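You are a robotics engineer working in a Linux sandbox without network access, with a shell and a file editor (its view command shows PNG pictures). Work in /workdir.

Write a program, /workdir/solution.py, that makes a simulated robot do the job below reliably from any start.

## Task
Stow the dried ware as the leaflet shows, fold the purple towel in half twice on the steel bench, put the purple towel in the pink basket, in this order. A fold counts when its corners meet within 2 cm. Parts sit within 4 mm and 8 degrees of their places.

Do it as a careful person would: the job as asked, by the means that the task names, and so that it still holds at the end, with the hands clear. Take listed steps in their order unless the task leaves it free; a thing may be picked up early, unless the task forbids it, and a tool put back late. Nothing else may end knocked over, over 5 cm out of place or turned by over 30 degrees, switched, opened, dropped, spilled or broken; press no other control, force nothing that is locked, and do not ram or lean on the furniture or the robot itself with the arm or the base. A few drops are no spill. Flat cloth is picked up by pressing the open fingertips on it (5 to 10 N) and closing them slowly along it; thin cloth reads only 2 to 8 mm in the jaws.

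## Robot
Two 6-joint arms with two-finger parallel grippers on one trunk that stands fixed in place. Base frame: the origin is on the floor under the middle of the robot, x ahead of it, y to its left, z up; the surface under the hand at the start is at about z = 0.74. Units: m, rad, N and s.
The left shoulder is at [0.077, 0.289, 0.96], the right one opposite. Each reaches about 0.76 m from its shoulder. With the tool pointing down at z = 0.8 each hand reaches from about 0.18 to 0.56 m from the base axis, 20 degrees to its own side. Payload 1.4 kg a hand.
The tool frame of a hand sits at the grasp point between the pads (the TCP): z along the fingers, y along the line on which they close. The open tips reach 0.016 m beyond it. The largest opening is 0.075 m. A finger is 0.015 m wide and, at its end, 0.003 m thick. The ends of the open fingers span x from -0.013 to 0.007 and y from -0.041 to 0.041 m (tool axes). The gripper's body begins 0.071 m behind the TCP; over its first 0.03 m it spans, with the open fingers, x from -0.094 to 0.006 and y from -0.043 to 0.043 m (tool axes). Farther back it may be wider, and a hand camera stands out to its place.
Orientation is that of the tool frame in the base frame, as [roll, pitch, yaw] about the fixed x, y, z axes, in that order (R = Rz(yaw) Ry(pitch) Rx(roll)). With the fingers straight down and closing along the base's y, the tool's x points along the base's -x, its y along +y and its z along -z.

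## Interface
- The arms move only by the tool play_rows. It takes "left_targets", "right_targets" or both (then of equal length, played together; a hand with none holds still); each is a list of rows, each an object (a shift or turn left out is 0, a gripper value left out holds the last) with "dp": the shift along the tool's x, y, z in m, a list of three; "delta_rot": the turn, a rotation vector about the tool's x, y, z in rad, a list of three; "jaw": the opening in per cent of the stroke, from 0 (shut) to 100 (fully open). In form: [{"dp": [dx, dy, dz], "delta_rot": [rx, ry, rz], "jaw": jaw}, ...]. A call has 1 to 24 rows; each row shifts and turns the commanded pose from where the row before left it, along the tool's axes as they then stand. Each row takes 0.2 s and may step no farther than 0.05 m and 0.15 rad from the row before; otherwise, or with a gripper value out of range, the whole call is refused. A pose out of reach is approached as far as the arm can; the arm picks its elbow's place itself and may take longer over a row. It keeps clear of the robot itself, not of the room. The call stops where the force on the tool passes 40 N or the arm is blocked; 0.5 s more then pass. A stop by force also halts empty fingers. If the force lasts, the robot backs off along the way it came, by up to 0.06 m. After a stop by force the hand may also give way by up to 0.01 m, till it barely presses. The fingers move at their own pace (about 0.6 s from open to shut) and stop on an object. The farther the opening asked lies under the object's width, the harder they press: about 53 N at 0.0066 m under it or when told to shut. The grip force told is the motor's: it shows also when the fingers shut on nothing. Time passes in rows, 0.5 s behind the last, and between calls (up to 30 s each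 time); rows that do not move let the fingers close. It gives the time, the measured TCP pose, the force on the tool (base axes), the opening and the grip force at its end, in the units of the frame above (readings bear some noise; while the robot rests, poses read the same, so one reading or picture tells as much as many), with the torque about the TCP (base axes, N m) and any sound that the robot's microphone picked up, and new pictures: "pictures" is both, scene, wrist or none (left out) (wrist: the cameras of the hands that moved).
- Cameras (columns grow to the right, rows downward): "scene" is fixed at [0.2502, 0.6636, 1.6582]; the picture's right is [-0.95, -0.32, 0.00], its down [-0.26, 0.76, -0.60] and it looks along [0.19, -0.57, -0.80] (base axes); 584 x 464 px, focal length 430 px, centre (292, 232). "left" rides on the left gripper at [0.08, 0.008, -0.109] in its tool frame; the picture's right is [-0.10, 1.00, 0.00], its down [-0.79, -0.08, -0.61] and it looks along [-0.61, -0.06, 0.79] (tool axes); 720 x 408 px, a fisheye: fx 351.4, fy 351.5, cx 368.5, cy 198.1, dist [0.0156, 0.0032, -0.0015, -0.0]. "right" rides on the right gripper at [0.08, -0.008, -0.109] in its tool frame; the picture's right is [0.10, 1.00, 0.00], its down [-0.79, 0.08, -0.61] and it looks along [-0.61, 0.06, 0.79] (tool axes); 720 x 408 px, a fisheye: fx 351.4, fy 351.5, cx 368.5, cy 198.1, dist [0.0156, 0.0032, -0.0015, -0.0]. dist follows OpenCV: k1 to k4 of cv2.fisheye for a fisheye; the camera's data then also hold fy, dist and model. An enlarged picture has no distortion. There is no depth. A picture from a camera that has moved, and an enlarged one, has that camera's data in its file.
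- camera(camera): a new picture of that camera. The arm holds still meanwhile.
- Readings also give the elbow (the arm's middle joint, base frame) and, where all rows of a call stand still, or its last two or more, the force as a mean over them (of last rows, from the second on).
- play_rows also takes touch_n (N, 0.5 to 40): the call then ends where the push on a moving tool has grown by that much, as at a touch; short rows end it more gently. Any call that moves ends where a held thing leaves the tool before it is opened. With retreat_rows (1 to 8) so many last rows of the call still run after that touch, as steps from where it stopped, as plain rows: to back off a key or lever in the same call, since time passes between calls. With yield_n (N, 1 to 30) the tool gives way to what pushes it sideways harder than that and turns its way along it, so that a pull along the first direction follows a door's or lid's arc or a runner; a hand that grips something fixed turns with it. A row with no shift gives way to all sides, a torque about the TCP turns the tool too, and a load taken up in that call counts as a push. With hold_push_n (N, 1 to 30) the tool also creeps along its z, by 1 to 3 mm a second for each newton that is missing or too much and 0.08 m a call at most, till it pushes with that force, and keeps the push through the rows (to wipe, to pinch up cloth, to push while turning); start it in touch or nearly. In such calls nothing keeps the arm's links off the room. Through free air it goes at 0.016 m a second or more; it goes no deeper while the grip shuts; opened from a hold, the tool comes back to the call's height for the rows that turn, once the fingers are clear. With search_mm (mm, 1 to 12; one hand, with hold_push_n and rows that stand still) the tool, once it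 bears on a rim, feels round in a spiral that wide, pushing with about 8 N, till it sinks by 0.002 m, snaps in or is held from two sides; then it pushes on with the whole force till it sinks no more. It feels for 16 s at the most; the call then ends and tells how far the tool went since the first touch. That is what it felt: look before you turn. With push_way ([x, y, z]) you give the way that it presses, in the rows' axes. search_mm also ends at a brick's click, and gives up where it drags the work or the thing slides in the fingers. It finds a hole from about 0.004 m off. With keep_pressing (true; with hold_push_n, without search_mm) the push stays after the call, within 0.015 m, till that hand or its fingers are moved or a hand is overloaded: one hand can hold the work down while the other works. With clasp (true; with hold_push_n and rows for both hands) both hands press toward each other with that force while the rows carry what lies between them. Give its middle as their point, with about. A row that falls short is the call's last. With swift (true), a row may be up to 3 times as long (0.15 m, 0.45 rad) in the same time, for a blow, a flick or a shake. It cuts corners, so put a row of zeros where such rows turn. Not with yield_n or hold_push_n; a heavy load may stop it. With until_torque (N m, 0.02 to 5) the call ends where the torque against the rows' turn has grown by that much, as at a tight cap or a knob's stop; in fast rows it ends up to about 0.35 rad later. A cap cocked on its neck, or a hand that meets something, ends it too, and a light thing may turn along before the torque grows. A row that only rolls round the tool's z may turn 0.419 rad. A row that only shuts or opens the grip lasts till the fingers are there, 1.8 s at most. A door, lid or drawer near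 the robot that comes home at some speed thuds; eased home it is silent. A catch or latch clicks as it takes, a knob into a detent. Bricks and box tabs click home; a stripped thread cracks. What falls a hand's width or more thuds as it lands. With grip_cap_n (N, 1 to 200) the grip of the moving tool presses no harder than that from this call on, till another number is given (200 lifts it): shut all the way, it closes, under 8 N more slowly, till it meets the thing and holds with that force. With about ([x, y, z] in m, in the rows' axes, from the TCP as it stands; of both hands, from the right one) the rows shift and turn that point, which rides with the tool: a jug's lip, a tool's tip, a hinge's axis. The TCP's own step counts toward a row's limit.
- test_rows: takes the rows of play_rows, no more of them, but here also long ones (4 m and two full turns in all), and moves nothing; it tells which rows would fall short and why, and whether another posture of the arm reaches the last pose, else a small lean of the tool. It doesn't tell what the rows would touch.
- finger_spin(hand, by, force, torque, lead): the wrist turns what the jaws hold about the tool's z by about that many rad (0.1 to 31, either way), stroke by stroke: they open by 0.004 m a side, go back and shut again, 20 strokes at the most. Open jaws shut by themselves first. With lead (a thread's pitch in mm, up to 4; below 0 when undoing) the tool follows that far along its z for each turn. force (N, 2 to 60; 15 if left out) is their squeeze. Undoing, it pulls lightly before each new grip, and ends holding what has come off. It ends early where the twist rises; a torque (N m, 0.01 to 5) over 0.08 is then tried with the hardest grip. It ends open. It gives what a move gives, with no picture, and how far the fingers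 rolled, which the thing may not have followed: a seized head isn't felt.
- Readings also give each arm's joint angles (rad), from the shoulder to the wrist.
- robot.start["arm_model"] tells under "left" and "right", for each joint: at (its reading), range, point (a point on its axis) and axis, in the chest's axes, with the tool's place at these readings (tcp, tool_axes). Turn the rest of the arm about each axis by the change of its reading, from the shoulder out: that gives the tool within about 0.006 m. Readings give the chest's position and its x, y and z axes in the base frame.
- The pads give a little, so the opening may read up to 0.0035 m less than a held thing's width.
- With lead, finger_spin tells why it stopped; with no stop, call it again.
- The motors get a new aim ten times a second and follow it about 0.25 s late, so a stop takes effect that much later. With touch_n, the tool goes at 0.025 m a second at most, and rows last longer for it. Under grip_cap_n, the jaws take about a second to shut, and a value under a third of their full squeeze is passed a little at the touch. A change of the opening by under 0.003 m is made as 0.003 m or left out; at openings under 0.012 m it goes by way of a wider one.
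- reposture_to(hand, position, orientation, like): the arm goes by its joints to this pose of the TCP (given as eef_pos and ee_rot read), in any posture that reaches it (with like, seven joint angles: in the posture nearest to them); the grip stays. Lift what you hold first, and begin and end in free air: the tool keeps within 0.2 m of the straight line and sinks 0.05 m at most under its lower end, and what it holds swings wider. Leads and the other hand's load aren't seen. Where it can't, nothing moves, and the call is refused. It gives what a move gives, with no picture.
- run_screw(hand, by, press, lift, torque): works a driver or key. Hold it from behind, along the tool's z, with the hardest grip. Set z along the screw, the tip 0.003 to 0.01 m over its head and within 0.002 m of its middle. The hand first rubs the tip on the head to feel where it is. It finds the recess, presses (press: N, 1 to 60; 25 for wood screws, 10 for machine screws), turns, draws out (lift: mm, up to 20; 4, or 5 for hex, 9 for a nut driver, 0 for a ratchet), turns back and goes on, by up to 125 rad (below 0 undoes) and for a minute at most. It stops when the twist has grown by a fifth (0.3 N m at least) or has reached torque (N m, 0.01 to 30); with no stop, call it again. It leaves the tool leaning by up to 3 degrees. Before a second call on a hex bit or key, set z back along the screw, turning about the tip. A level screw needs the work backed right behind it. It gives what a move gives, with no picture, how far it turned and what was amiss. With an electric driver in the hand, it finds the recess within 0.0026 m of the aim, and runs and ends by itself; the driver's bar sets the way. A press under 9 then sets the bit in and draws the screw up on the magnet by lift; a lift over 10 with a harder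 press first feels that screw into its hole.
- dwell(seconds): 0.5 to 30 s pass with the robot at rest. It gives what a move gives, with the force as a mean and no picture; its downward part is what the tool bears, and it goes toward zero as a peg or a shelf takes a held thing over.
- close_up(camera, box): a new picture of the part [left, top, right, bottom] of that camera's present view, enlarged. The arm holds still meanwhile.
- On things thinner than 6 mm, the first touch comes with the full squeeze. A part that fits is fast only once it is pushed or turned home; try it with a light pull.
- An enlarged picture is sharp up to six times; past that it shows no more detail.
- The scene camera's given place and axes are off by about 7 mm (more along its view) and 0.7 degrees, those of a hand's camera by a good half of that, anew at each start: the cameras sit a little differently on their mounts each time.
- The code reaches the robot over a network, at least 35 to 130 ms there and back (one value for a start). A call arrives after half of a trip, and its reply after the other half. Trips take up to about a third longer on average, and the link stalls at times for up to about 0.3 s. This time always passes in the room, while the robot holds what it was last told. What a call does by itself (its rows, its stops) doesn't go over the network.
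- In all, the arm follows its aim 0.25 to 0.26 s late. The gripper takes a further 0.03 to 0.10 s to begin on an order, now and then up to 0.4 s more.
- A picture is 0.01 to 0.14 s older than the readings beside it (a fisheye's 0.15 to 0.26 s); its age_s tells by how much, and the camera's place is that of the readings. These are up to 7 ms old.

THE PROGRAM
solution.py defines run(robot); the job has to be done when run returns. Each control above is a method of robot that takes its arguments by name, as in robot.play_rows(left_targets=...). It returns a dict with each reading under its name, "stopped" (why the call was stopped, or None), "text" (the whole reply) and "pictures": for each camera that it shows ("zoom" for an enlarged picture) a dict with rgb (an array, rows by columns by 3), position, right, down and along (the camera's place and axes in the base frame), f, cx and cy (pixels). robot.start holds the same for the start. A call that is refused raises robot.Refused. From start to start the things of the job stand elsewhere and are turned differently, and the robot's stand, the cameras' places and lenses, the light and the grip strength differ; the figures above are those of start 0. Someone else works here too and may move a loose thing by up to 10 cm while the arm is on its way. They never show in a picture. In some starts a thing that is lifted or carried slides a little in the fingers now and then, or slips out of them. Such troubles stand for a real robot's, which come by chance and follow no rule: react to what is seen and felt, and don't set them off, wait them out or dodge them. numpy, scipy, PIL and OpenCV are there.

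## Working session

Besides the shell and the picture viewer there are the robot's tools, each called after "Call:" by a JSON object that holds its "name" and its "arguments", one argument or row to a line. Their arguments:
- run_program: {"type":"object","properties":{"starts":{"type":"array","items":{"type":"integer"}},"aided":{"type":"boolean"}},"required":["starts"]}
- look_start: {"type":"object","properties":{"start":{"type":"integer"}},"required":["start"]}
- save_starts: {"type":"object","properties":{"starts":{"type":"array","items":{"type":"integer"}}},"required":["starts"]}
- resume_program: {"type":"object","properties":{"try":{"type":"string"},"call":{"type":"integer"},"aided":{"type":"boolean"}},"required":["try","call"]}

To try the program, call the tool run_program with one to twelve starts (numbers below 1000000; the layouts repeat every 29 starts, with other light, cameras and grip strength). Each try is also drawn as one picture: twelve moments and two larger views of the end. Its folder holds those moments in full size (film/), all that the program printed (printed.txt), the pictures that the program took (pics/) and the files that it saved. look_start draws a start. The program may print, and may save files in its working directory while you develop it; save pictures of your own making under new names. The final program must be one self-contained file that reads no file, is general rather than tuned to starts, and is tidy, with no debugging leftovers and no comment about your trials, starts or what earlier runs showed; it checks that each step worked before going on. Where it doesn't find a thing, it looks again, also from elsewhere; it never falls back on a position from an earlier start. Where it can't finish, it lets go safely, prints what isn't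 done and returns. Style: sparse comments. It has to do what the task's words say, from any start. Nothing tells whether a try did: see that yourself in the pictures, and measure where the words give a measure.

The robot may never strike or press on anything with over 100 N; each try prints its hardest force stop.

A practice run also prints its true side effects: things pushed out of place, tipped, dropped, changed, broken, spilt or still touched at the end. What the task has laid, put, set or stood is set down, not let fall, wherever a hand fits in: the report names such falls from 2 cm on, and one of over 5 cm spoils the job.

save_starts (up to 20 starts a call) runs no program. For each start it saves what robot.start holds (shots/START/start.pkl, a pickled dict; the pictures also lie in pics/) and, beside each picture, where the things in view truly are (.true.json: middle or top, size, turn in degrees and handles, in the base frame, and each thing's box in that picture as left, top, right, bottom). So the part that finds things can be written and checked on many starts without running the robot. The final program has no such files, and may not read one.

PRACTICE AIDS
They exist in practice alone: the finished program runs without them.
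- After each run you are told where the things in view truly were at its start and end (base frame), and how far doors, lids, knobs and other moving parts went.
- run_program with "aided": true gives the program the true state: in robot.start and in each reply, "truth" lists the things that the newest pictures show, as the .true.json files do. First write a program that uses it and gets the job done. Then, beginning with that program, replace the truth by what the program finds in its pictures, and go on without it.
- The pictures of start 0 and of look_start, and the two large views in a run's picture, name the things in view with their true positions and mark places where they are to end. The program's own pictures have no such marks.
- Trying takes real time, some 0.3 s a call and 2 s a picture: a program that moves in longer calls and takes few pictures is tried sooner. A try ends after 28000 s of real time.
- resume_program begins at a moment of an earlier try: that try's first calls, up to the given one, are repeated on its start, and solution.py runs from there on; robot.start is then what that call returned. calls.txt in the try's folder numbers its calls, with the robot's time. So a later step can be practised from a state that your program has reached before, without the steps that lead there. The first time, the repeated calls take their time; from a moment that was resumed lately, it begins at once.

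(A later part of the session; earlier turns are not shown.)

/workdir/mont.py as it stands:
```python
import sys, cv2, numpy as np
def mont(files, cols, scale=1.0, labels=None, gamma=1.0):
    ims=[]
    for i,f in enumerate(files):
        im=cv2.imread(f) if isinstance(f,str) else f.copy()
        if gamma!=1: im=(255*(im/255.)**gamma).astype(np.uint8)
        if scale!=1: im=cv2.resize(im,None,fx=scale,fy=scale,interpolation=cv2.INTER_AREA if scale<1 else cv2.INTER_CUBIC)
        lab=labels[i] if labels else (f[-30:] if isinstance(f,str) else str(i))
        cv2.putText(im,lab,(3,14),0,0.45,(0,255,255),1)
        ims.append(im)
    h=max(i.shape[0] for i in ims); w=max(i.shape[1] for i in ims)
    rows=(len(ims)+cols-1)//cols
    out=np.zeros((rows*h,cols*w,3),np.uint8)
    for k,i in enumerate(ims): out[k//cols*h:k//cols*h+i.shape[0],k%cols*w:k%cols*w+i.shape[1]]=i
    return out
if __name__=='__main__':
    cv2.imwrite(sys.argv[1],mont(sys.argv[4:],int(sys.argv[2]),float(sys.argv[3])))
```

View /workdir/v/a.png

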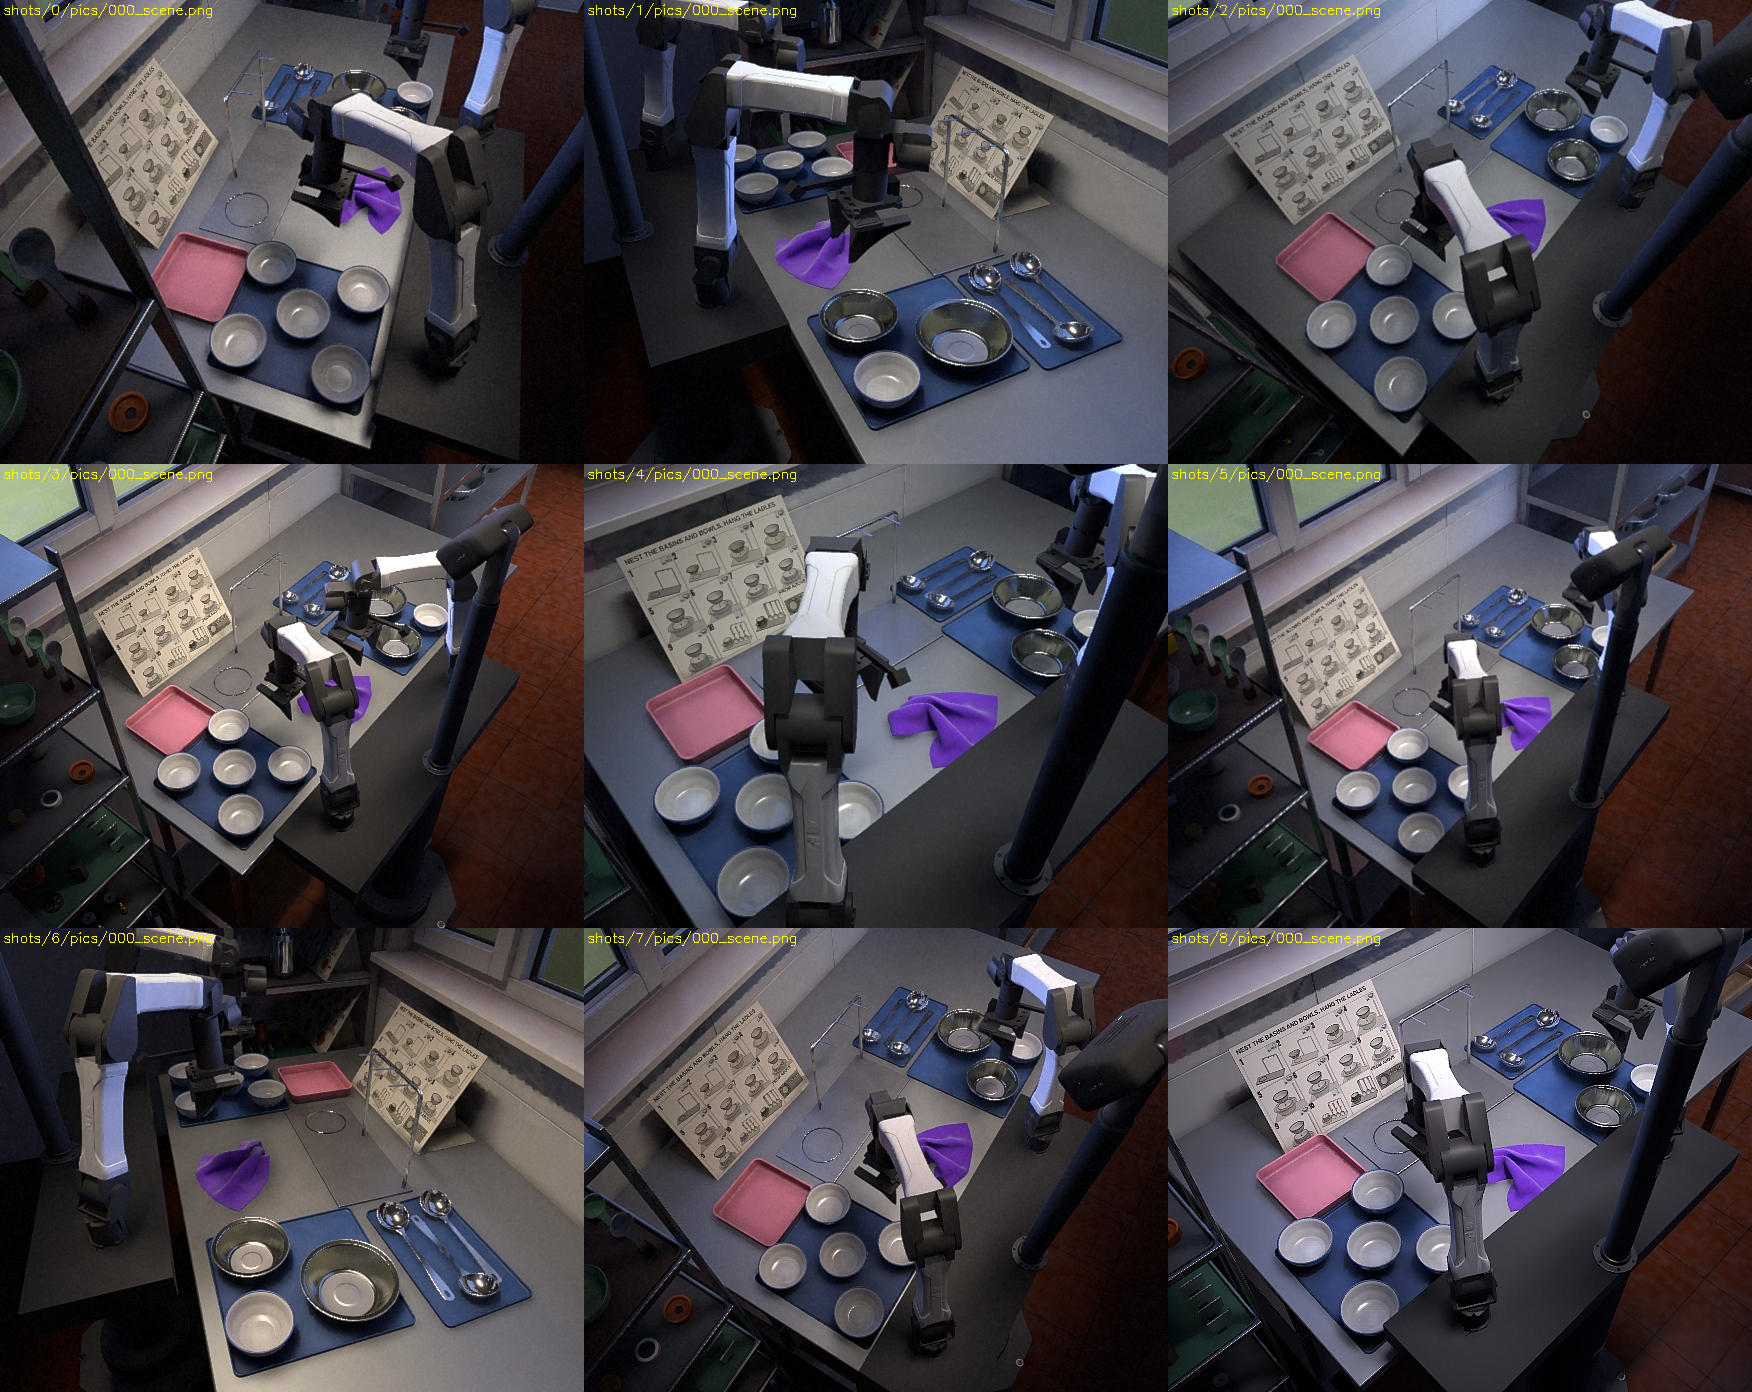

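```bash
cd /workdir; python3 - <<'E'
import json, pickle, numpy as np
np.set_printoptions(precision=3,suppress=True,linewidth=250)
for s in range(29):
    T={}
    for c in ['scene','left','right']:
        for t in json.load(open(f'shots/{s}/pics/000_{c}.true.json'))['things']:
            T[(t['name'],tuple(t.get('centre',t.get('top'))))]=t
    from collections import defaultdict
    D=defaultdict(list)
    for (n,c),t in T.items(): D[n].append(t)
    st=D['ware stand'][0]; o=np.array(st['centre'][:2])
    r=lambda t:'(%d,%d)'%tuple(np.round((np.array(t.get('centre',t.get('top'))[:2])-o)*1000))
    S=pickle.load(open(f'shots/{s}/start.pkl','rb'))
    print(s,'stand',o,st['yaw'],'L',r(D['large nesting basin'][0]),'S',r(D['small nesting basin'][0]),'B',''.join(r(t) for t in D['blue-rimmed rice bowl']),'lad',''.join(r(t)+str(int(t['yaw'])) for t in D['short ladle']),'tw',r(D['purple towel'][0]),D['purple towel'][0]['lies_open'],'bk',r(D['ware basket'][0]),D['ware basket'][0]['yaw'])
    print('      cam',S['pictures']['scene']['position'],S['pictures']['scene']['f'],S['pictures']['scene']['rgb'].shape,S['left_eef_pos'],S['right_eef_pos'],S['chest position'],S['pictures']['left']['f'],S['pictures']['left']['rgb'].shape, D['steel bench'][0]['top'])
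E
```

```text
0 stand [ 0.595 -0.131] -90.0 L (-173,-451) S (-330,-314) B (-245,391)(-356,492)(-356,290)(-134,492)(-134,290)(-355,-487) lad (-16,-389)-90(40,-429)90(96,-389)-90 tw (-283,-7) 0.45 bk (26,365) -90.0
      cam [0.25  0.664 1.658] 430.3 (464, 584, 3) [0.3219, 0.0923, 0.971] [0.246, -0.4787, 0.9698] [0.0002, -0.0, 0.96] 351.4 (408, 720, 3) [0.57, -0.33, 0.74]
1 stand [ 0.645 -0.081] -90.0 L (-173,-451) S (-330,-314) B (-245,391)(-356,492)(-356,290)(-134,492)(-134,290)(-355,-487) lad (-16,-389)-90(40,-429)90(96,-389)-90 tw (-283,-7) 0.45 bk (40,353) -93.0
      cam [-0.069 -1.262  1.618] 615.2 (464, 584, 3) [0.2575, 0.0893, 1.014] [0.2635, -0.4593, 1.0154] [-0.0001, 0.0001, 0.9599] 351.4 (408, 720, 3) [0.62, -0.28, 0.74]
2 stand [ 0.595 -0.08 ] -90.0 L (-173,-452) S (-330,-315) B (-245,390)(-356,491)(-356,289)(-134,491)(-134,289)(-355,-488) lad (-2,-380)-91(54,-422)89(110,-382)-91 tw (-283,-7) 0.45 bk (26,364) -90.0
      cam [0.011 0.496 1.788] 429.1 (464, 584, 3) [0.2961, 0.1549, 0.9939] [0.265, -0.4576, 0.97] [0.0001, -0.0001, 0.96] 351.4 (408, 720, 3) [0.57, -0.28, 0.74]
3 stand [ 0.645 -0.08 ] -90.0 L (-173,-452) S (-330,-315) B (-245,390)(-356,491)(-356,289)(-134,491)(-134,289)(-355,-488) lad (-11,-383)-91(44,-425)89(101,-385)-91 tw (-283,-7) 0.45 bk (26,364) -90.0
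      cam [-0.341  1.006  2.214] 637.4 (464, 584, 3) [0.2999, 0.1467, 0.9712] [0.2562, -0.0902, 1.0147] [0.0, -0.0001, 0.9601] 351.4 (408, 720, 3) [0.62, -0.28, 0.74]
4 stand [ 0.595 -0.181] -90.0 L (-173,-451) S (-330,-314) B (-245,391)(-356,492)(-356,290)(-134,492)(-134,290)(-355,-487) lad (-16,-389)-90(40,-429)90(96,-389)-90 tw (-283,-7) 0.45 bk (47,355) -92.0
      cam [-0.185  0.422  1.65 ] 549.2 (464, 584, 3) [0.2697, 0.0499, 1.0086] [0.2261, -0.5005, 0.9707] [0.0001, -0.0001, 0.96] 351.4 (408, 720, 3) [0.57, -0.38, 0.74]
5 stand [ 0.595 -0.181] -90.0 L (-173,-451) S (-330,-314) B (-245,391)(-356,492)(-356,290)(-134,492)(-134,290)(-355,-487) lad (-16,-389)-90(40,-429)90(96,-389)-90 tw (-283,-7) 0.45 bk (29,345) -90.0
      cam [-0.398  0.952  2.165] 637.4 (464, 584, 3) [0.2659, 0.067, 0.9706] [0.225, -0.4975, 1.0032] [-0.0, 0.0001, 0.96] 351.4 (408, 720, 3) [0.57, -0.38, 0.74]
6 stand [ 0.645 -0.031] -90.0 L (-173,-451) S (-330,-314) B (-245,391)(-356,492)(-356,290)(-134,492)(-134,290)(-355,-487) lad (3,-393)-87(61,-430)93(115,-386)-87 tw (-283,-7) 0.45 bk (44,353) -91.0
      cam [ 0.212 -0.965  1.495] 459.2 (464, 584, 3) [0.3635, 0.2143, 0.9707] [0.2682, -0.0585, 0.9708] [-0.0001, -0.0, 0.9598] 351.4 (408, 720, 3) [0.62, -0.23, 0.74]
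7 stand [ 0.595 -0.18 ] -90.0 L (-173,-452) S (-330,-315) B (-245,390)(-356,491)(-356,289)(-134,491)(-134,289)(-355,-488) lad (-16,-390)-90(40,-430)90(96,-389)-90 tw (-283,-7) 0.45 bk (26,364) -90.0
      cam [0.008 0.6   2.08 ] 547.2 (464, 584, 3) [0.2667, 0.0642, 0.994] [0.2268, -0.5021, 0.9706] [0.0001, -0.0001, 0.9601] 351.4 (408, 720, 3) [0.57, -0.38, 0.74]
8 stand [ 0.595 -0.081] -90.0 L (-173,-451) S (-330,-314) B (-245,391)(-356,492)(-356,290)(-134,492)(-134,290)(-355,-487) lad (-16,-389)-90(40,-429)90(96,-389)-90 tw (-283,-7) 0.45 bk (26,365) -90.0
      cam [-0.332  0.706  1.943] 635.7 (464, 584, 3) [0.3058, 0.1328, 0.971] [0.2645, -0.4585, 0.9698] [-0.0002, 0.0001, 0.96] 351.4 (408, 720, 3) [0.57, -0.28, 0.74]
9 stand [ 0.645 -0.13 ] -90.0 L (-173,-452) S (-330,-315) B (-245,390)(-356,491)(-356,289)(-134,491)(-134,289)(-355,-488) lad (-16,-389)-90(40,-430)90(96,-389)-90 tw (-283,-7) 0.45 bk (26,364) -90.0
      cam [0.21  0.64  1.678] 440.2 (464, 584, 3) [0.3063, 0.1328, 1.0036] [0.2476, -0.4772, 1.0062] [-0.0001, 0.0001, 0.96] 351.4 (408, 720, 3) [0.62, -0.33, 0.74]
10 stand [ 0.595 -0.181] -90.0 L (-173,-451) S (-330,-314) B (-245,391)(-356,492)(-356,290)(-134,492)(-134,290)(-355,-487) lad (-16,-389)-90(40,-429)90(96,-389)-90 tw (-283,-7) 0.45 bk (26,365) -90.0
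      cam [0.179 0.821 1.953] 583.1 (464, 584, 3) [0.2711, 0.0415, 0.9708] [0.3093, -0.2456, 1.0231] [-0.0001, 0.0, 0.9601] 351.4 (408, 720, 3) [0.57, -0.38, 0.74]
11 stand [ 0.645 -0.131] -90.0 L (-173,-451) S (-330,-314) B (-245,391)(-356,492)(-356,290)(-134,492)(-134,290)(-355,-487) lad (-16,-389)-90(40,-429)90(96,-389)-90 tw (-283,-7) 0.45 bk (29,356) -89.0
      cam [-0.274  0.885  2.299] 637.4 (464, 584, 3) [0.3216, 0.09, 0.9713] [0.2482, -0.4806, 0.9706] [0.0, -0.0, 0.9599] 351.4 (408, 720, 3) [0.62, -0.33, 0.74]
12 stand [ 0.645 -0.131] -90.0 L (-173,-451) S (-330,-314) B (-251,391)(-363,492)(-362,290)(-141,492)(-140,290)(-355,-487) lad (-16,-389)-90(40,-429)90(96,-389)-90 tw (-283,-7) 0.45 bk (26,365) -90.0
      cam [-0.077 -1.423  2.142] 637.4 (464, 584, 3) [0.3094, 0.1261, 1.0077] [0.2477, -0.478, 1.0084] [-0.0, -0.0001, 0.9598] 351.4 (408, 720, 3) [0.62, -0.33, 0.74]
13 stand [ 0.645 -0.131] -90.0 L (-173,-451) S (-330,-314) B (-245,391)(-356,492)(-356,290)(-134,492)(-134,290)(-355,-487) lad (-16,-389)-90(40,-429)90(96,-389)-90 tw (-283,-7) 0.45 bk (33,359) -93.0
      cam [-0.274 -1.131  2.319] 637.4 (464, 584, 3) [0.3166, 0.1092, 0.9707] [0.2477, -0.4806, 0.9704] [0.0001, 0.0001, 0.9601] 351.4 (408, 720, 3) [0.62, -0.33, 0.74]
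14 stand [ 0.595 -0.181] -90.0 L (-173,-451) S (-330,-314) B (-245,391)(-356,492)(-356,290)(-134,492)(-134,290)(-355,-487) lad (-6,-395)-88(51,-434)92(106,-392)-88 tw (-283,-7) 0.45 bk (27,358) -90.0
      cam [ 0.022 -1.318  1.765] 629.1 (464, 584, 3) [0.3213, 0.0883, 0.9709] [0.2245, -0.4971, 1.0002] [-0.0, 0.0001, 0.9601] 351.4 (408, 720, 3) [0.57, -0.38, 0.74]
15 stand [ 0.595 -0.081] -90.0 L (-173,-451) S (-330,-314) B (-245,391)(-356,492)(-356,290)(-134,492)(-134,290)(-355,-487) lad (-16,-389)-90(40,-429)90(96,-389)-90 tw (-283,-7) 0.45 bk (30,353) -89.0
      cam [-0.108  1.085  1.621] 637.4 (464, 584, 3) [0.3066, 0.1303, 0.9977] [0.2657, -0.4577, 0.9727] [-0.0001, -0.0, 0.96] 351.4 (408, 720, 3) [0.57, -0.28, 0.74]
16 stand [ 0.595 -0.181] -90.0 L (-173,-451) S (-330,-314) B (-245,391)(-356,492)(-356,290)(-134,492)(-134,290)(-355,-487) lad (-16,-389)-90(40,-429)90(96,-389)-90 tw (-283,-7) 0.45 bk (43,350) -88.0
      cam [-0.116  0.442  1.678] 520.7 (464, 584, 3) [0.268, 0.0517, 0.9708] [0.2258, -0.5018, 0.9711] [-0.0, 0.0001, 0.9602] 351.4 (408, 720, 3) [0.57, -0.38, 0.74]
17 stand [ 0.595 -0.08 ] -90.0 L (-173,-452) S (-330,-315) B (-245,390)(-356,491)(-356,289)(-134,491)(-134,289)(-355,-488) lad (-16,-390)-90(40,-430)90(96,-389)-90 tw (-283,-7) 0.45 bk (26,364) -90.0
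      cam [0.275 0.691 1.69 ] 445.7 (464, 584, 3) [0.3123, 0.1172, 0.9711] [0.2646, -0.4584, 1.0009] [-0.0002, 0.0001, 0.96] 351.4 (408, 720, 3) [0.57, -0.28, 0.74]
18 stand [ 0.595 -0.181] -90.0 L (-173,-451) S (-330,-314) B (-245,391)(-356,492)(-356,290)(-134,492)(-134,290)(-355,-487) lad (-7,-384)-88(50,-422)92(105,-379)-88 tw (-283,-7) 0.45 bk (34,355) -92.0
      cam [-0.354  0.967  2.18 ] 637.4 (464, 584, 3) [0.2672, 0.0559, 0.9711] [0.2263, -0.5013, 0.9911] [0.0001, 0.0002, 0.9601] 351.4 (408, 720, 3) [0.57, -0.38, 0.74]
19 stand [ 0.595 -0.08 ] -90.0 L (-173,-452) S (-330,-315) B (-245,390)(-356,491)(-356,289)(-134,491)(-134,289)(-355,-488) lad (-8,-392)-92(46,-434)88(104,-396)-92 tw (-283,-7) 0.45 bk (26,364) -90.0
      cam [-0.222  0.414  1.708] 493.8 (464, 584, 3) [0.3039, 0.1392, 0.9709] [0.2646, -0.4591, 0.97] [0.0001, 0.0001, 0.9601] 351.4 (408, 720, 3) [0.57, -0.28, 0.74]
20 stand [ 0.595 -0.18 ] -90.0 L (-173,-452) S (-330,-315) B (-245,390)(-356,491)(-356,289)(-134,491)(-134,289)(-355,-488) lad (-16,-390)-90(40,-430)90(96,-389)-90 tw (-283,-7) 0.45 bk (26,364) -90.0
      cam [0.064 0.629 2.078] 542.6 (464, 584, 3) [0.32, 0.0943, 0.9708] [0.2271, -0.5015, 0.9703] [-0.0001, -0.0001, 0.96] 351.4 (408, 720, 3) [0.57, -0.38, 0.74]Traceback (most recent call last):
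  File "<stdin>", line 14, in <module>
IndexError: list index out of range
```

View /workdir/v/b.png

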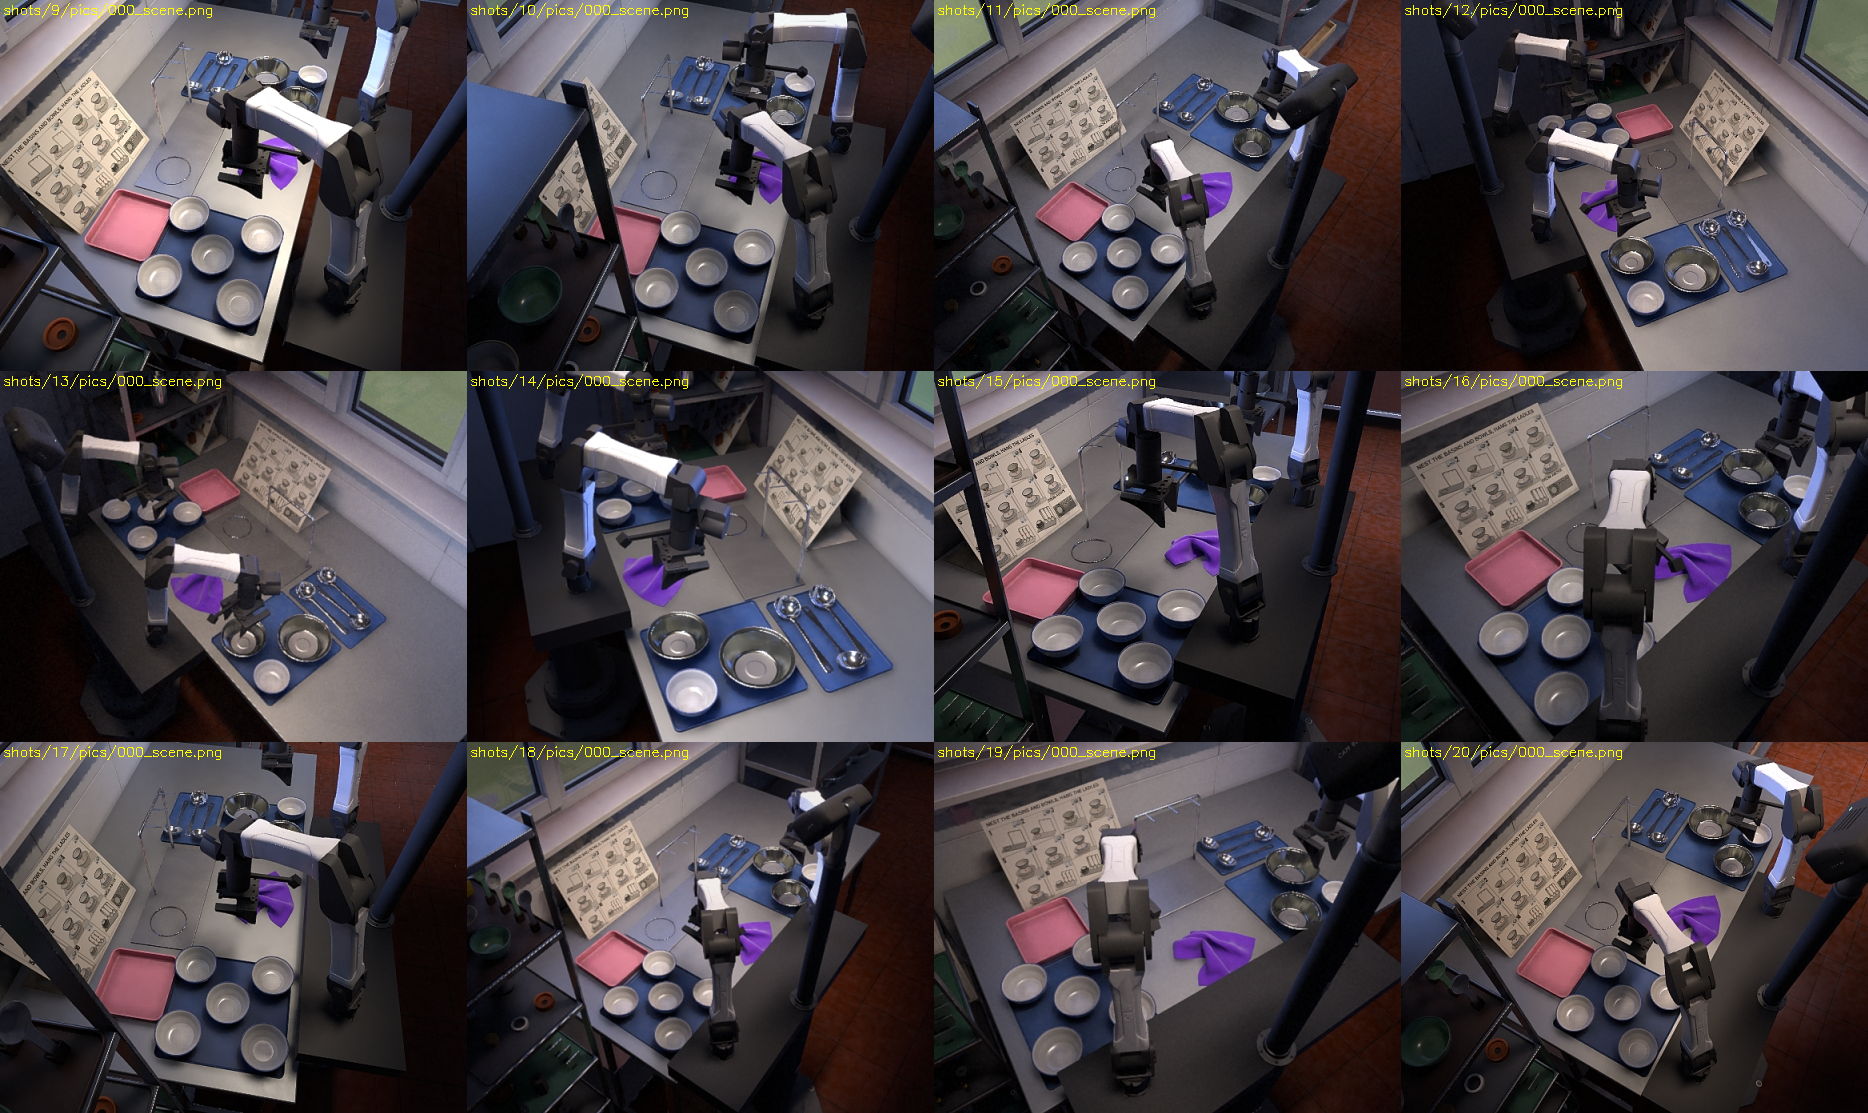

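```bash
cd /workdir; python3 - <<'E'
import json, pickle, numpy as np
np.set_printoptions(precision=3,suppress=True,linewidth=250)
for s in range(29):
    T={}
    for c in ['scene','left','right']:
        for t in json.load(open(f'shots/{s}/pics/000_{c}.true.json'))['things']:
            T[(t['name'],tuple(t.get('centre',t.get('top'))))]=t
    from collections import defaultdict
    D=defaultdict(list)
    for (n,c),t in T.items(): D[n].append(t)
    st=D['ware stand'][0]; o=np.array(st['centre'][:2])
    r=lambda t:'(%d,%d)'%tuple(np.round((np.array(t.get('centre',t.get('top'))[:2])-o)*1000))
    R=lambda n:''.join(r(t)+str(int(t.get('yaw',0))) for t in D[n])
    S=pickle.load(open(f'shots/{s}/start.pkl','rb'))
    if s>20:
        print(s,'stand',o,st['yaw'],'L',R('large nesting basin'),'S',R('small nesting basin'),'B',R('blue-rimmed rice bowl'),'lad',R('short ladle'),'bk',R('ware basket'))
        print('      cam',S['pictures']['scene']['position'],S['pictures']['scene']['f'],S['left_eef_pos'],S['right_eef_pos'],S['chest position'], D['steel bench'][0]['top'])
    print(s,[ (np.round((np.array(t['own_corners'])[:,:2]-o)*1000).astype(int).tolist(),t['top_z']) for t in D['purple towel']], set(D))if s%4==0 else 0
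E
cat > solution.py <<'E'
import numpy as np, cv2
def run(robot):
    sc=robot.start['pictures']['scene']
    for i,b in enumerate([[30,25,230,215],[40,40,140,120],[120,25,220,105],[50,110,150,200],[130,90,230,180],[220,30,330,180]]):
        r=robot.close_up(camera='scene',box=b)
        z=r['pictures']['zoom']
        print(z['rgb'].shape,{k:v for k,v in z.items() if k!='rgb'})
        print(r['text'])
E
```

```text
0 [([[-230, -47], [-258, 49], [-367, 85], [-325, -163]], 0.794)] {'blue-rimmed rice bowl', 'ware basket', 'large nesting basin', 'blue draining tray', 'steel bench', 'short ladle', 'small nesting basin', 'purple towel', 'ware stand'}
4 [([[-230, -47], [-258, 49], [-367, 85], [-325, -163]], 0.794)] {'blue-rimmed rice bowl', 'ware basket', 'large nesting basin', 'blue draining tray', 'steel bench', 'short ladle', 'small nesting basin', 'purple towel', 'ware stand'}
8 [([[-230, -47], [-258, 49], [-367, 85], [-325, -163]], 0.794)] {'blue-rimmed rice bowl', 'ware basket', 'large nesting basin', 'blue draining tray', 'steel bench', 'short ladle', 'small nesting basin', 'purple towel', 'ware stand'}
12 [([[-230, -47], [-258, 49], [-367, 85], [-325, -163]], 0.794)] {'blue-rimmed rice bowl', 'ware basket', 'large nesting basin', 'blue draining tray', 'steel bench', 'short ladle', 'small nesting basin', 'purple towel', 'ware stand'}
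16 [([[-230, -47], [-258, 49], [-367, 85], [-325, -163]], 0.794)] {'blue-rimmed rice bowl', 'ware basket', 'large nesting basin', 'blue draining tray', 'steel bench', 'short ladle', 'small nesting basin', 'purple towel', 'ware stand'}
20 [([[-230, -47], [-258, 48], [-367, 84], [-325, -164]], 0.794)] {'blue-rimmed rice bowl', 'ware basket', 'large nesting basin', 'blue draining tray', 'steel bench', 'short ladle', 'small nesting basin', 'purple towel', 'ware stand'}
21 stand [ 0.645 -0.13 ] -90.0 L (-173,-452)-90 S (-330,-315)-90 B (-245,390)-90(-356,491)-90(-356,289)-90(-134,491)-90(-134,289)-90(-355,-488)-90 lad (-16,-389)-90(40,-430)90(96,-389)-90 bk 
      cam [-0.208 -0.778  2.072] 583.8 [0.2709, 0.4443, 0.9965] [0.2992, -0.147, 0.9711] [0.0, 0.0001, 0.9601] [0.62, -0.33, 0.74]
22 stand [ 0.595 -0.181] -90.0 L (-173,-451)-90 S (-330,-314)-90 B (-245,391)-90(-356,492)-90(-356,290)-90(-134,492)-90(-134,290)-90(-355,-487)-90 lad (-16,-389)-90(40,-429)90(96,-389)-90 bk (26,365)-90
      cam [0.141 0.715 1.514] 459.0 [0.271, 0.041, 0.9709] [0.2266, -0.5009, 0.9705] [0.0, -0.0001, 0.9599] [0.57, -0.38, 0.74]
23 stand [ 0.595 -0.13 ] -90.0 L (-173,-452)-90 S (-330,-315)-90 B (-245,390)-90(-356,491)-90(-356,289)-90(-134,491)-90(-134,289)-90(-355,-488)-90 lad (-2,-379)-91(54,-421)89(110,-381)-91 bk (26,364)-90
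      cam [-0.01   0.776  1.99 ] 577.5 [0.2658, 0.0611, 1.0042] [0.247, -0.4784, 0.9703] [0.0001, -0.0, 0.9603] [0.57, -0.33, 0.74]
24 stand [ 0.645 -0.081] -90.0 L (-173,-451)-90 S (-330,-314)-90 B (-245,391)-90(-356,492)-90(-356,290)-90(-134,492)-90(-134,290)-90(-355,-487)-90 lad (-6,-384)-91(49,-426)89(106,-386)-91 bk (33,357)-89
      cam [ 0.161 -0.694  1.805] 414.2 [0.2573, 0.0924, 1.0042] [0.2627, -0.4568, 0.9711] [0.0001, -0.0001, 0.96] [0.62, -0.28, 0.74]
24 [([[-230, -47], [-258, 49], [-367, 85], [-325, -163]], 0.794)] {'blue-rimmed rice bowl', 'ware basket', 'large nesting basin', 'blue draining tray', 'steel bench', 'short ladle', 'small nesting basin', 'purple towel', 'ware stand'}
25 stand [ 0.645 -0.131] -90.0 L (-173,-451)-90 S (-330,-314)-90 B (-245,391)-90(-356,492)-90(-356,290)-90(-134,492)-90(-134,290)-90(-355,-487)-90 lad (-16,-389)-90(40,-429)90(96,-389)-90 bk (26,365)-90
      cam [-0.151  0.595  2.05 ] 599.8 [0.3171, 0.1049, 0.9713] [0.2488, -0.4811, 0.9701] [0.0, 0.0001, 0.9601] [0.62, -0.33, 0.74]
26 stand [ 0.645 -0.13 ] -90.0 L (-173,-452)-90 S (-330,-315)-90 B (-245,390)-90(-356,491)-90(-356,289)-90(-134,491)-90(-134,289)-90(-355,-488)-90 lad (-16,-389)-90(40,-430)90(96,-389)-90 bk (26,364)-90
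      cam [-0.365 -1.532  1.836] 637.4 [0.3187, 0.099, 0.9709] [0.2473, -0.4769, 0.9699] [0.0002, 0.0, 0.9599] [0.62, -0.33, 0.74]
27 stand [ 0.645 -0.131] -90.0 L (-173,-451)-90 S (-330,-314)-90 B (-245,391)-90(-356,492)-90(-356,290)-90(-134,492)-90(-134,290)-90(-355,-487)-90 lad (-6,-391)-92(49,-434)88(106,-395)-92 bk (38,348)-85
      cam [-0.114  0.803  1.892] 609.8 [0.3078, 0.1287, 0.9711] [0.246, -0.4779, 0.9704] [-0.0, 0.0001, 0.9602] [0.62, -0.33, 0.74]
28 stand [ 0.645 -0.08 ] -90.0 L (-173,-452)-90 S (-330,-315)-90 B (-245,390)-90(-356,491)-90(-356,289)-90(-134,491)-90(-134,289)-90(-355,-488)-90 lad (-10,-389)-89(46,-429)91(102,-388)-89 bk (26,364)-90
      cam [-0.098  0.632  2.09 ] 575.4 [0.3066, 0.1313, 0.971] [0.2634, -0.4573, 0.9701] [-0.0002, 0.0001, 0.9602] [0.62, -0.28, 0.74]
28 [([[-230, -47], [-258, 49], [-367, 84], [-325, -164]], 0.794)] {'blue-rimmed rice bowl', 'ware basket', 'large nesting basin', 'blue draining tray', 'steel bench', 'short ladle', 'small nesting basin', 'purple towel', 'ware stand'}
```

Call:
{"name": "run_program", "arguments": {
  "starts": [4],
  "aided": true
}}

```text
start 4: the program ran to its end; ended at 1 s after 6 calls; force stops 0; side effects: none; picture: runs/003_start4/film.png
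truly, at the start (base frame, m): ware stand middle [0.595, -0.181, 0.881], turned -90.0 degrees; large nesting basin middle [0.422, -0.632, 0.773], turned -90.0 degrees; small nesting basin middle [0.265, -0.495, 0.77], turned -90.0 degrees; blue-rimmed rice bowl middle [0.35, 0.21, 0.771], turned -90.0 degrees; blue-rimmed rice bowl middle [0.239, 0.311, 0.771], turned -90.0 degrees; blue-rimmed rice bowl middle [0.239, 0.109, 0.771], turned -90.0 degrees; blue-rimmed rice bowl middle [0.461, 0.311, 0.771], turned -90.0 degrees; blue-rimmed rice bowl middle [0.461, 0.109, 0.771], turned -90.0 degrees; blue-rimmed rice bowl middle [0.24, -0.668, 0.771], turned -90.0 degrees; short ladle middle [0.579, -0.57, 0.753], turned -90.0 degrees; short ladle middle [0.635, -0.61, 0.753], turned 90.0 degrees; short ladle middle [0.691, -0.57, 0.753], turned -90.0 degrees; purple towel middle [0.312, -0.188, 0.755], its own corners [[0.365, -0.228, 0.741], [0.337, -0.132, 0.741], [0.228, -0.096, 0.742], [0.27, -0.344, 0.745]], 45% lying open; steel bench top [0.57, -0.38, 0.74], turned -90.0 degrees; ware basket top [0.642, 0.174, 0.744], turned -92.0 degrees; blue draining tray middle [0.35, -0.57, 0.745], turned -90.0 degrees
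truly, at the end (base frame, m): ware stand middle [0.595, -0.181, 0.881], turned -90.0 degrees; large nesting basin middle [0.422, -0.632, 0.773], turned -90.0 degrees; small nesting basin middle [0.265, -0.495, 0.77], turned -90.0 degrees; blue-rimmed rice bowl middle [0.35, 0.21, 0.771], turned -90.0 degrees; blue-rimmed rice bowl middle [0.239, 0.311, 0.771], turned -90.0 degrees; blue-rimmed rice bowl middle [0.239, 0.109, 0.771], turned -90.0 degrees; blue-rimmed rice bowl middle [0.461, 0.311, 0.771], turned -90.0 degrees; blue-rimmed rice bowl middle [0.461, 0.109, 0.771], turned -90.0 degrees; blue-rimmed rice bowl middle [0.24, -0.668, 0.771], turned -90.0 degrees; short ladle middle [0.579, -0.57, 0.753], turned -90.0 degrees; short ladle middle [0.635, -0.61, 0.753], turned 90.0 degrees; short ladle middle [0.691, -0.57, 0.753], turned -90.0 degrees; purple towel middle [0.312, -0.188, 0.755], its own corners [[0.365, -0.228, 0.741], [0.337, -0.132, 0.741], [0.228, -0.096, 0.742], [0.27, -0.344, 0.745]], 45% lying open; steel bench top [0.57, -0.38, 0.74], turned -90.0 degrees; ware basket top [0.642, 0.174, 0.744], turned -92.0 degrees; blue draining tray middle [0.35, -0.57, 0.745], turned -90.0 degrees
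(464, 584, 3) {'position': array([-0.1847,  0.4218,  1.6496]), 'right': array([-0.6477, -0.7619,  0.    ]), 'down': array([-0.5509,  0.4684, -0.6907]), 'along': array([ 0.5263, -0.4474, -0.7231]), 'f': 1341.2, 'cx': 687.6, 'cy': 505.5, 'age_s': 0.033}
2.44 times; it has an f, cx and cy of its own
(464, 584, 3) {'position': array([-0.1847,  0.4218,  1.6496]), 'right': array([-0.6477, -0.7619,  0.    ]), 'down': array([-0.5509,  0.4684, -0.6907]), 'along': array([ 0.5263, -0.4474, -0.7231]), 'f': 3185.5, 'cx': 1463.6, 'cy': 1113.6, 'age_s': 0.02}
5.80 times; it has an f, cx and cy of its own
(464, 584, 3) {'position': array([-0.1847,  0.4218,  1.6496]), 'right': array([-0.6477, -0.7619,  0.    ]), 'down': array([-0.5509,  0.4684, -0.6907]), 'along': array([ 0.5263, -0.4474, -0.7231]), 'f': 3185.5, 'cx': 999.6, 'cy': 1200.6, 'age_s': 0.03}
5.80 times; it has an f, cx and cy of its own
(464, 584, 3) {'position': array([-0.1847,  0.4218,  1.6496]), 'right': array([-0.6477, -0.7619,  0.    ]), 'down': array([-0.5509,  0.4684, -0.6907]), 'along': array([ 0.5263, -0.4474, -0.7231]), 'f': 2831.5, 'cx': 1281.9, 'cy': 629.0, 'age_s': 0.027}
5.16 times; it has an f, cx and cy of its own
(464, 584, 3) {'position': array([-0.1847,  0.4218,  1.6496]), 'right': array([-0.6477, -0.7619,  0.    ]), 'down': array([-0.5509,  0.4684, -0.6907]), 'along': array([ 0.5263, -0.4474, -0.7231]), 'f': 2831.5, 'cx': 869.4, 'cy': 732.1, 'age_s': 0.024}
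5.16 times; it has an f, cx and cy of its own
(464, 584, 3) {'position': array([-0.1847,  0.4218,  1.6496]), 'right': array([-0.6477, -0.7619,  0.    ]), 'down': array([-0.5509,  0.4684, -0.6907]), 'along': array([ 0.5263, -0.4474, -0.7231]), 'f': 1698.9, 'cx': 344.6, 'cy': 624.9, 'age_s': 0.021}
3.09 times; it has an f, cx and cy of its own
```

```bash
cd /workdir; ls -R runs/003_start4; python3 mont.py v/a.png 3 1.1 runs/003_start4/pics/*zoom*.png
```

```text
runs/003_start4:
calls.txt
film
film.png
pics
printed.txt
solution.py

runs/003_start4/film:
00_0s.png
01_0s.png
02_0s.png
03_0s.png
04_0s.png
05_0s.png
06_1s.png
07_1s.png
08_1s.png
09_1s.png
10_1s.png
11_1s.png

runs/003_start4/pics:
000_left.json
000_left.png
000_right.json
000_right.png
000_scene.json
000_scene.png
001_zoom.json
001_zoom.png
002_zoom.json
002_zoom.png
003_zoom.json
003_zoom.png
004_zoom.json
004_zoom.png
005_zoom.json
005_zoom.png
006_zoom.json
006_zoom.png
```

View /workdir/v/a.png

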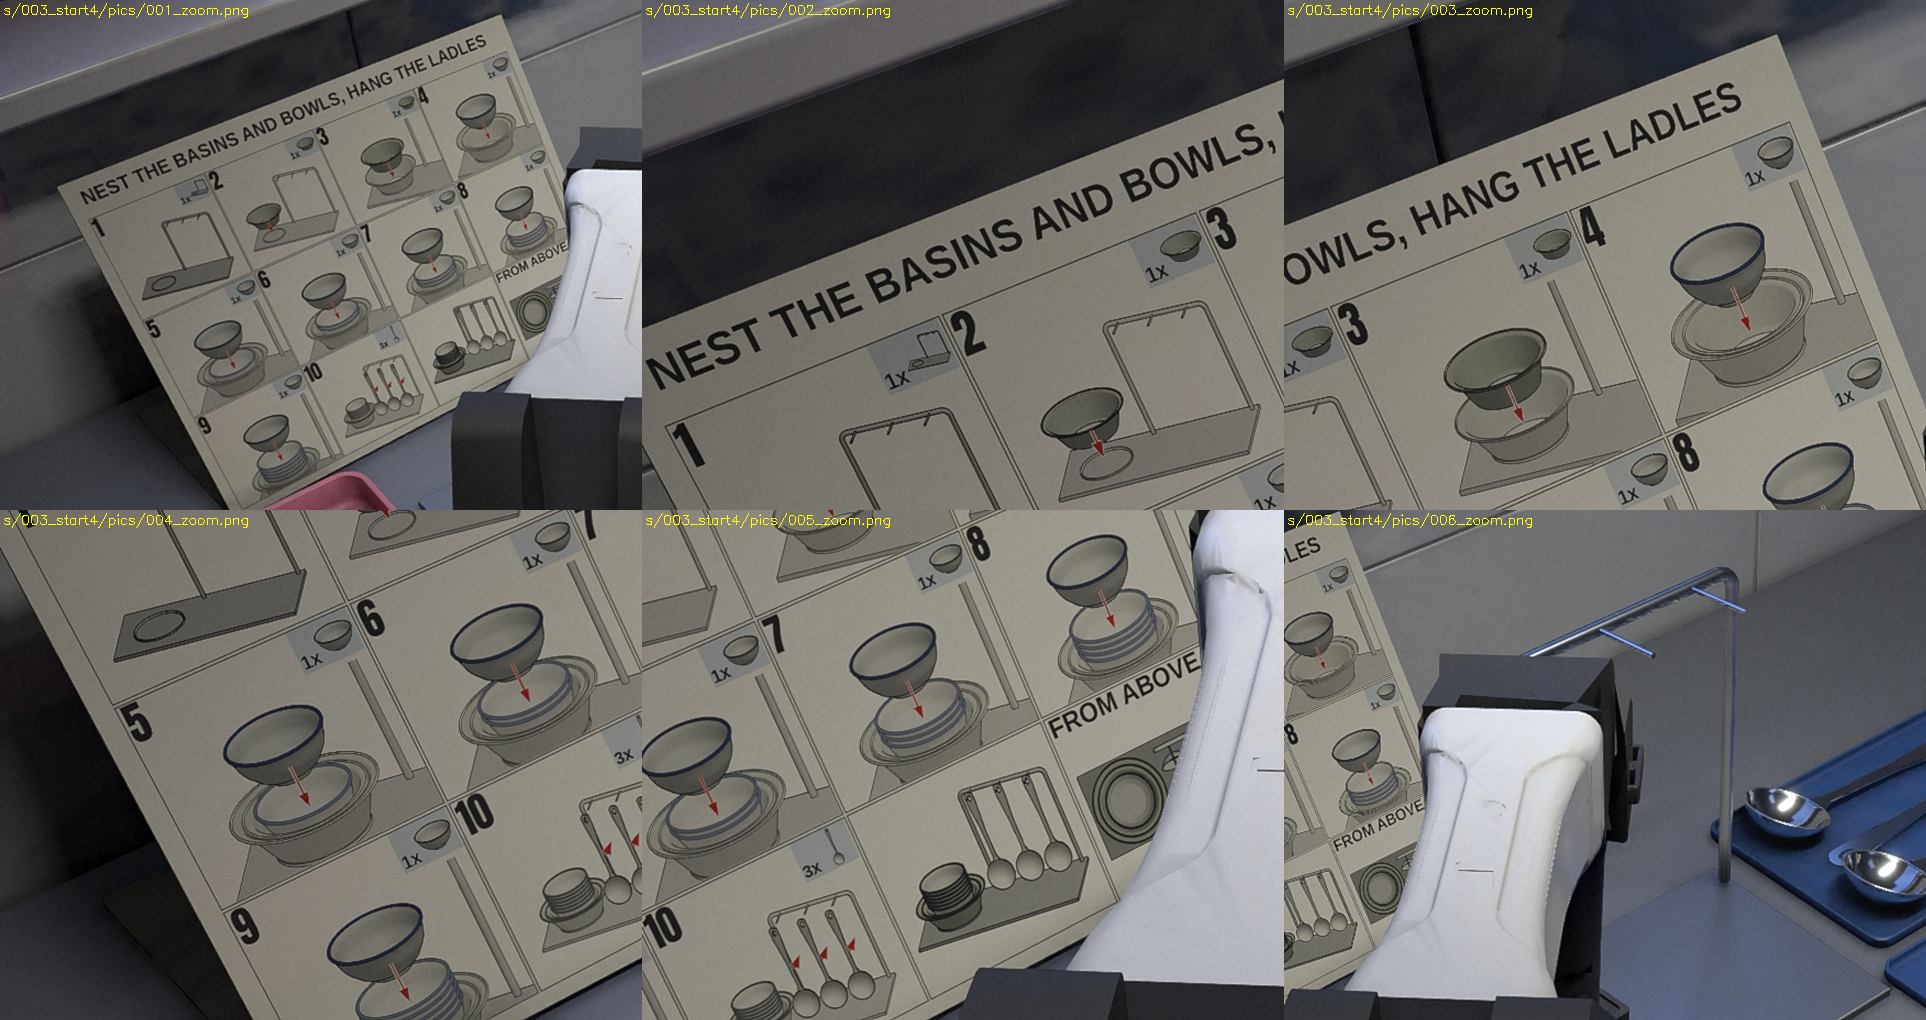

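View /workdir/runs/003_start4/film.png

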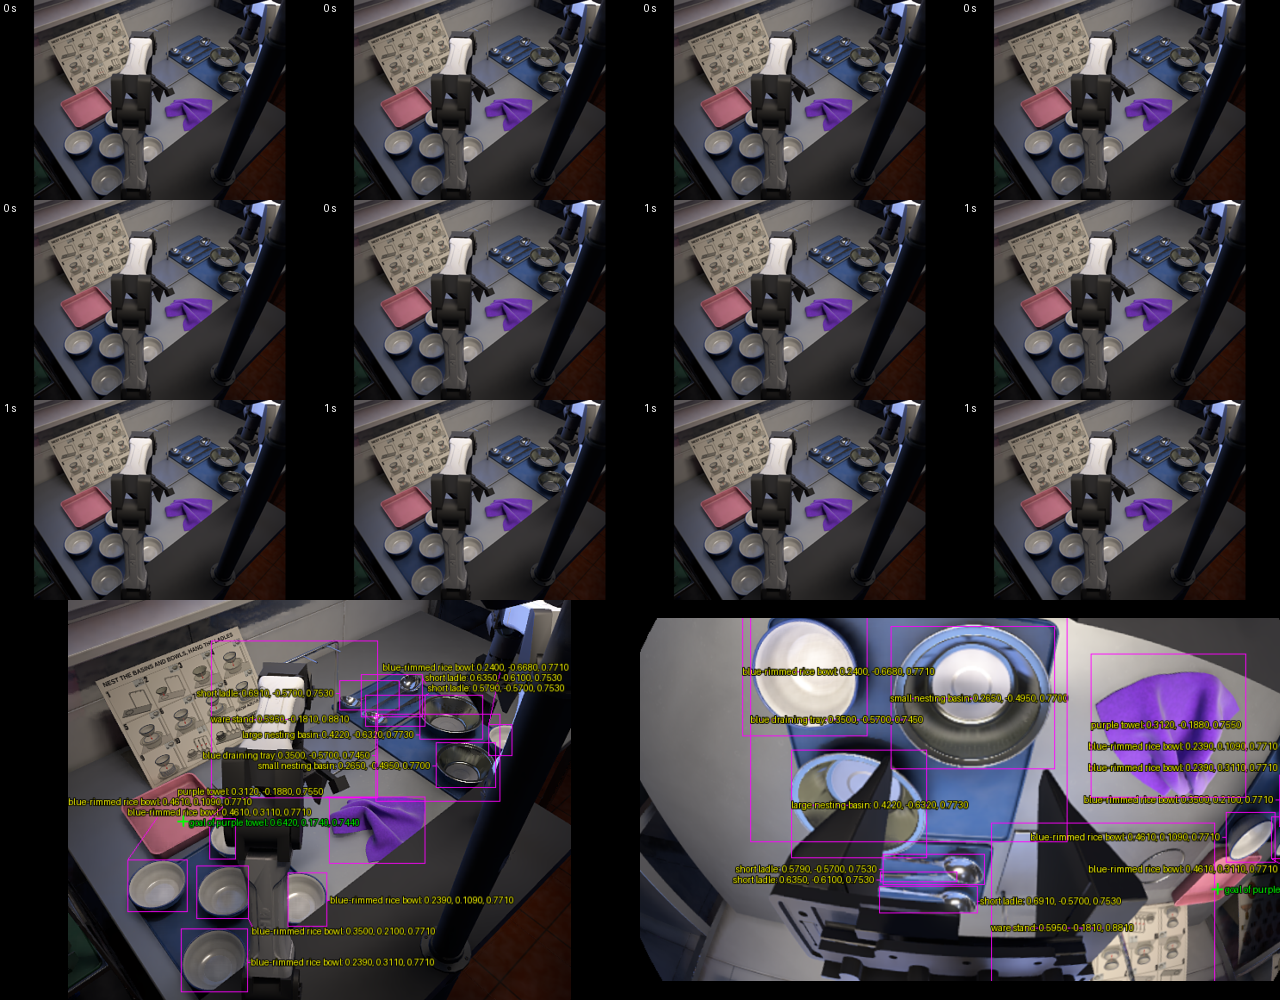

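```bash
cd /workdir
cat > kin.py <<'E'
import numpy as np, pickle
from scipy.spatial.transform import Rotation as Rot
np.set_printoptions(precision=4,suppress=True,linewidth=200)
S=pickle.load(open('/workdir/shots/0/start.pkl','rb'))
for side in ['left','right']:
    m=S['arm_model'][side]
    at=np.array(m['at']);P=np.array(m['point']);A=np.array(m['axis'])
    def fk(q):
        R=np.eye(3);t=np.zeros(3);pts=[];ax=[]
        for i in range(7):
            pts.append(R@P[i]+t);ax.append(R@A[i])
            if i==2: continue
            r=Rot.from_rotvec(A[i]/np.linalg.norm(A[i])*(q[i]-at[i])).as_matrix()
            t=t+R@(P[i]-r@P[i]);R=R@r
        return R@m['tcp']+t,R@np.array(m['tool_axes']).T,np.array(pts),np.array(ax)
    q=np.array([0,0,0,np.pi/2,0,np.pi/2,0])
    print(side,*fk(q),sep='\n')
E
python3 kin.py
```

```text
left
[0.5653 0.3    0.28  ]
[[-0.0002  0.0001  1.    ]
 [-0.      1.     -0.0001]
 [-1.     -0.     -0.0002]]
[[ 0.06    0.3    -0.0409]
 [ 0.08    0.3     0.    ]
 [ 0.08    0.3     0.    ]
 [ 0.08    0.3     0.264 ]
 [ 0.325   0.2999  0.324 ]
 [ 0.3991  0.3     0.3635]
 [ 0.4343  0.3     0.324 ]]
[[ 0.      0.     -1.    ]
 [ 0.0001  1.      0.    ]
 [ 0.      0.      0.    ]
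 [ 0.0001  1.      0.    ]
 [ 0.0001  1.      0.    ]
 [ 0.0002 -0.      1.0001]
 [-1.      0.0001  0.0002]]
right
[ 0.5653 -0.3     0.28  ]
[[-0. -0.  1.]
 [-0.  1.  0.]
 [-1. -0. -0.]]
[[ 0.06   -0.3    -0.0409]
 [ 0.08   -0.3     0.    ]
 [ 0.08   -0.3     0.    ]
 [ 0.08   -0.3     0.264 ]
 [ 0.325  -0.3     0.324 ]
 [ 0.399  -0.3001  0.3635]
 [ 0.4343 -0.3001  0.324 ]]
[[ 0.  0.  1.]
 [ 0.  1.  0.]
 [ 0.  0.  0.]
 [ 0.  1. -0.]
 [ 0.  1.  0.]
 [-0.  0. -1.]
 [ 1.  0. -0.]]
```

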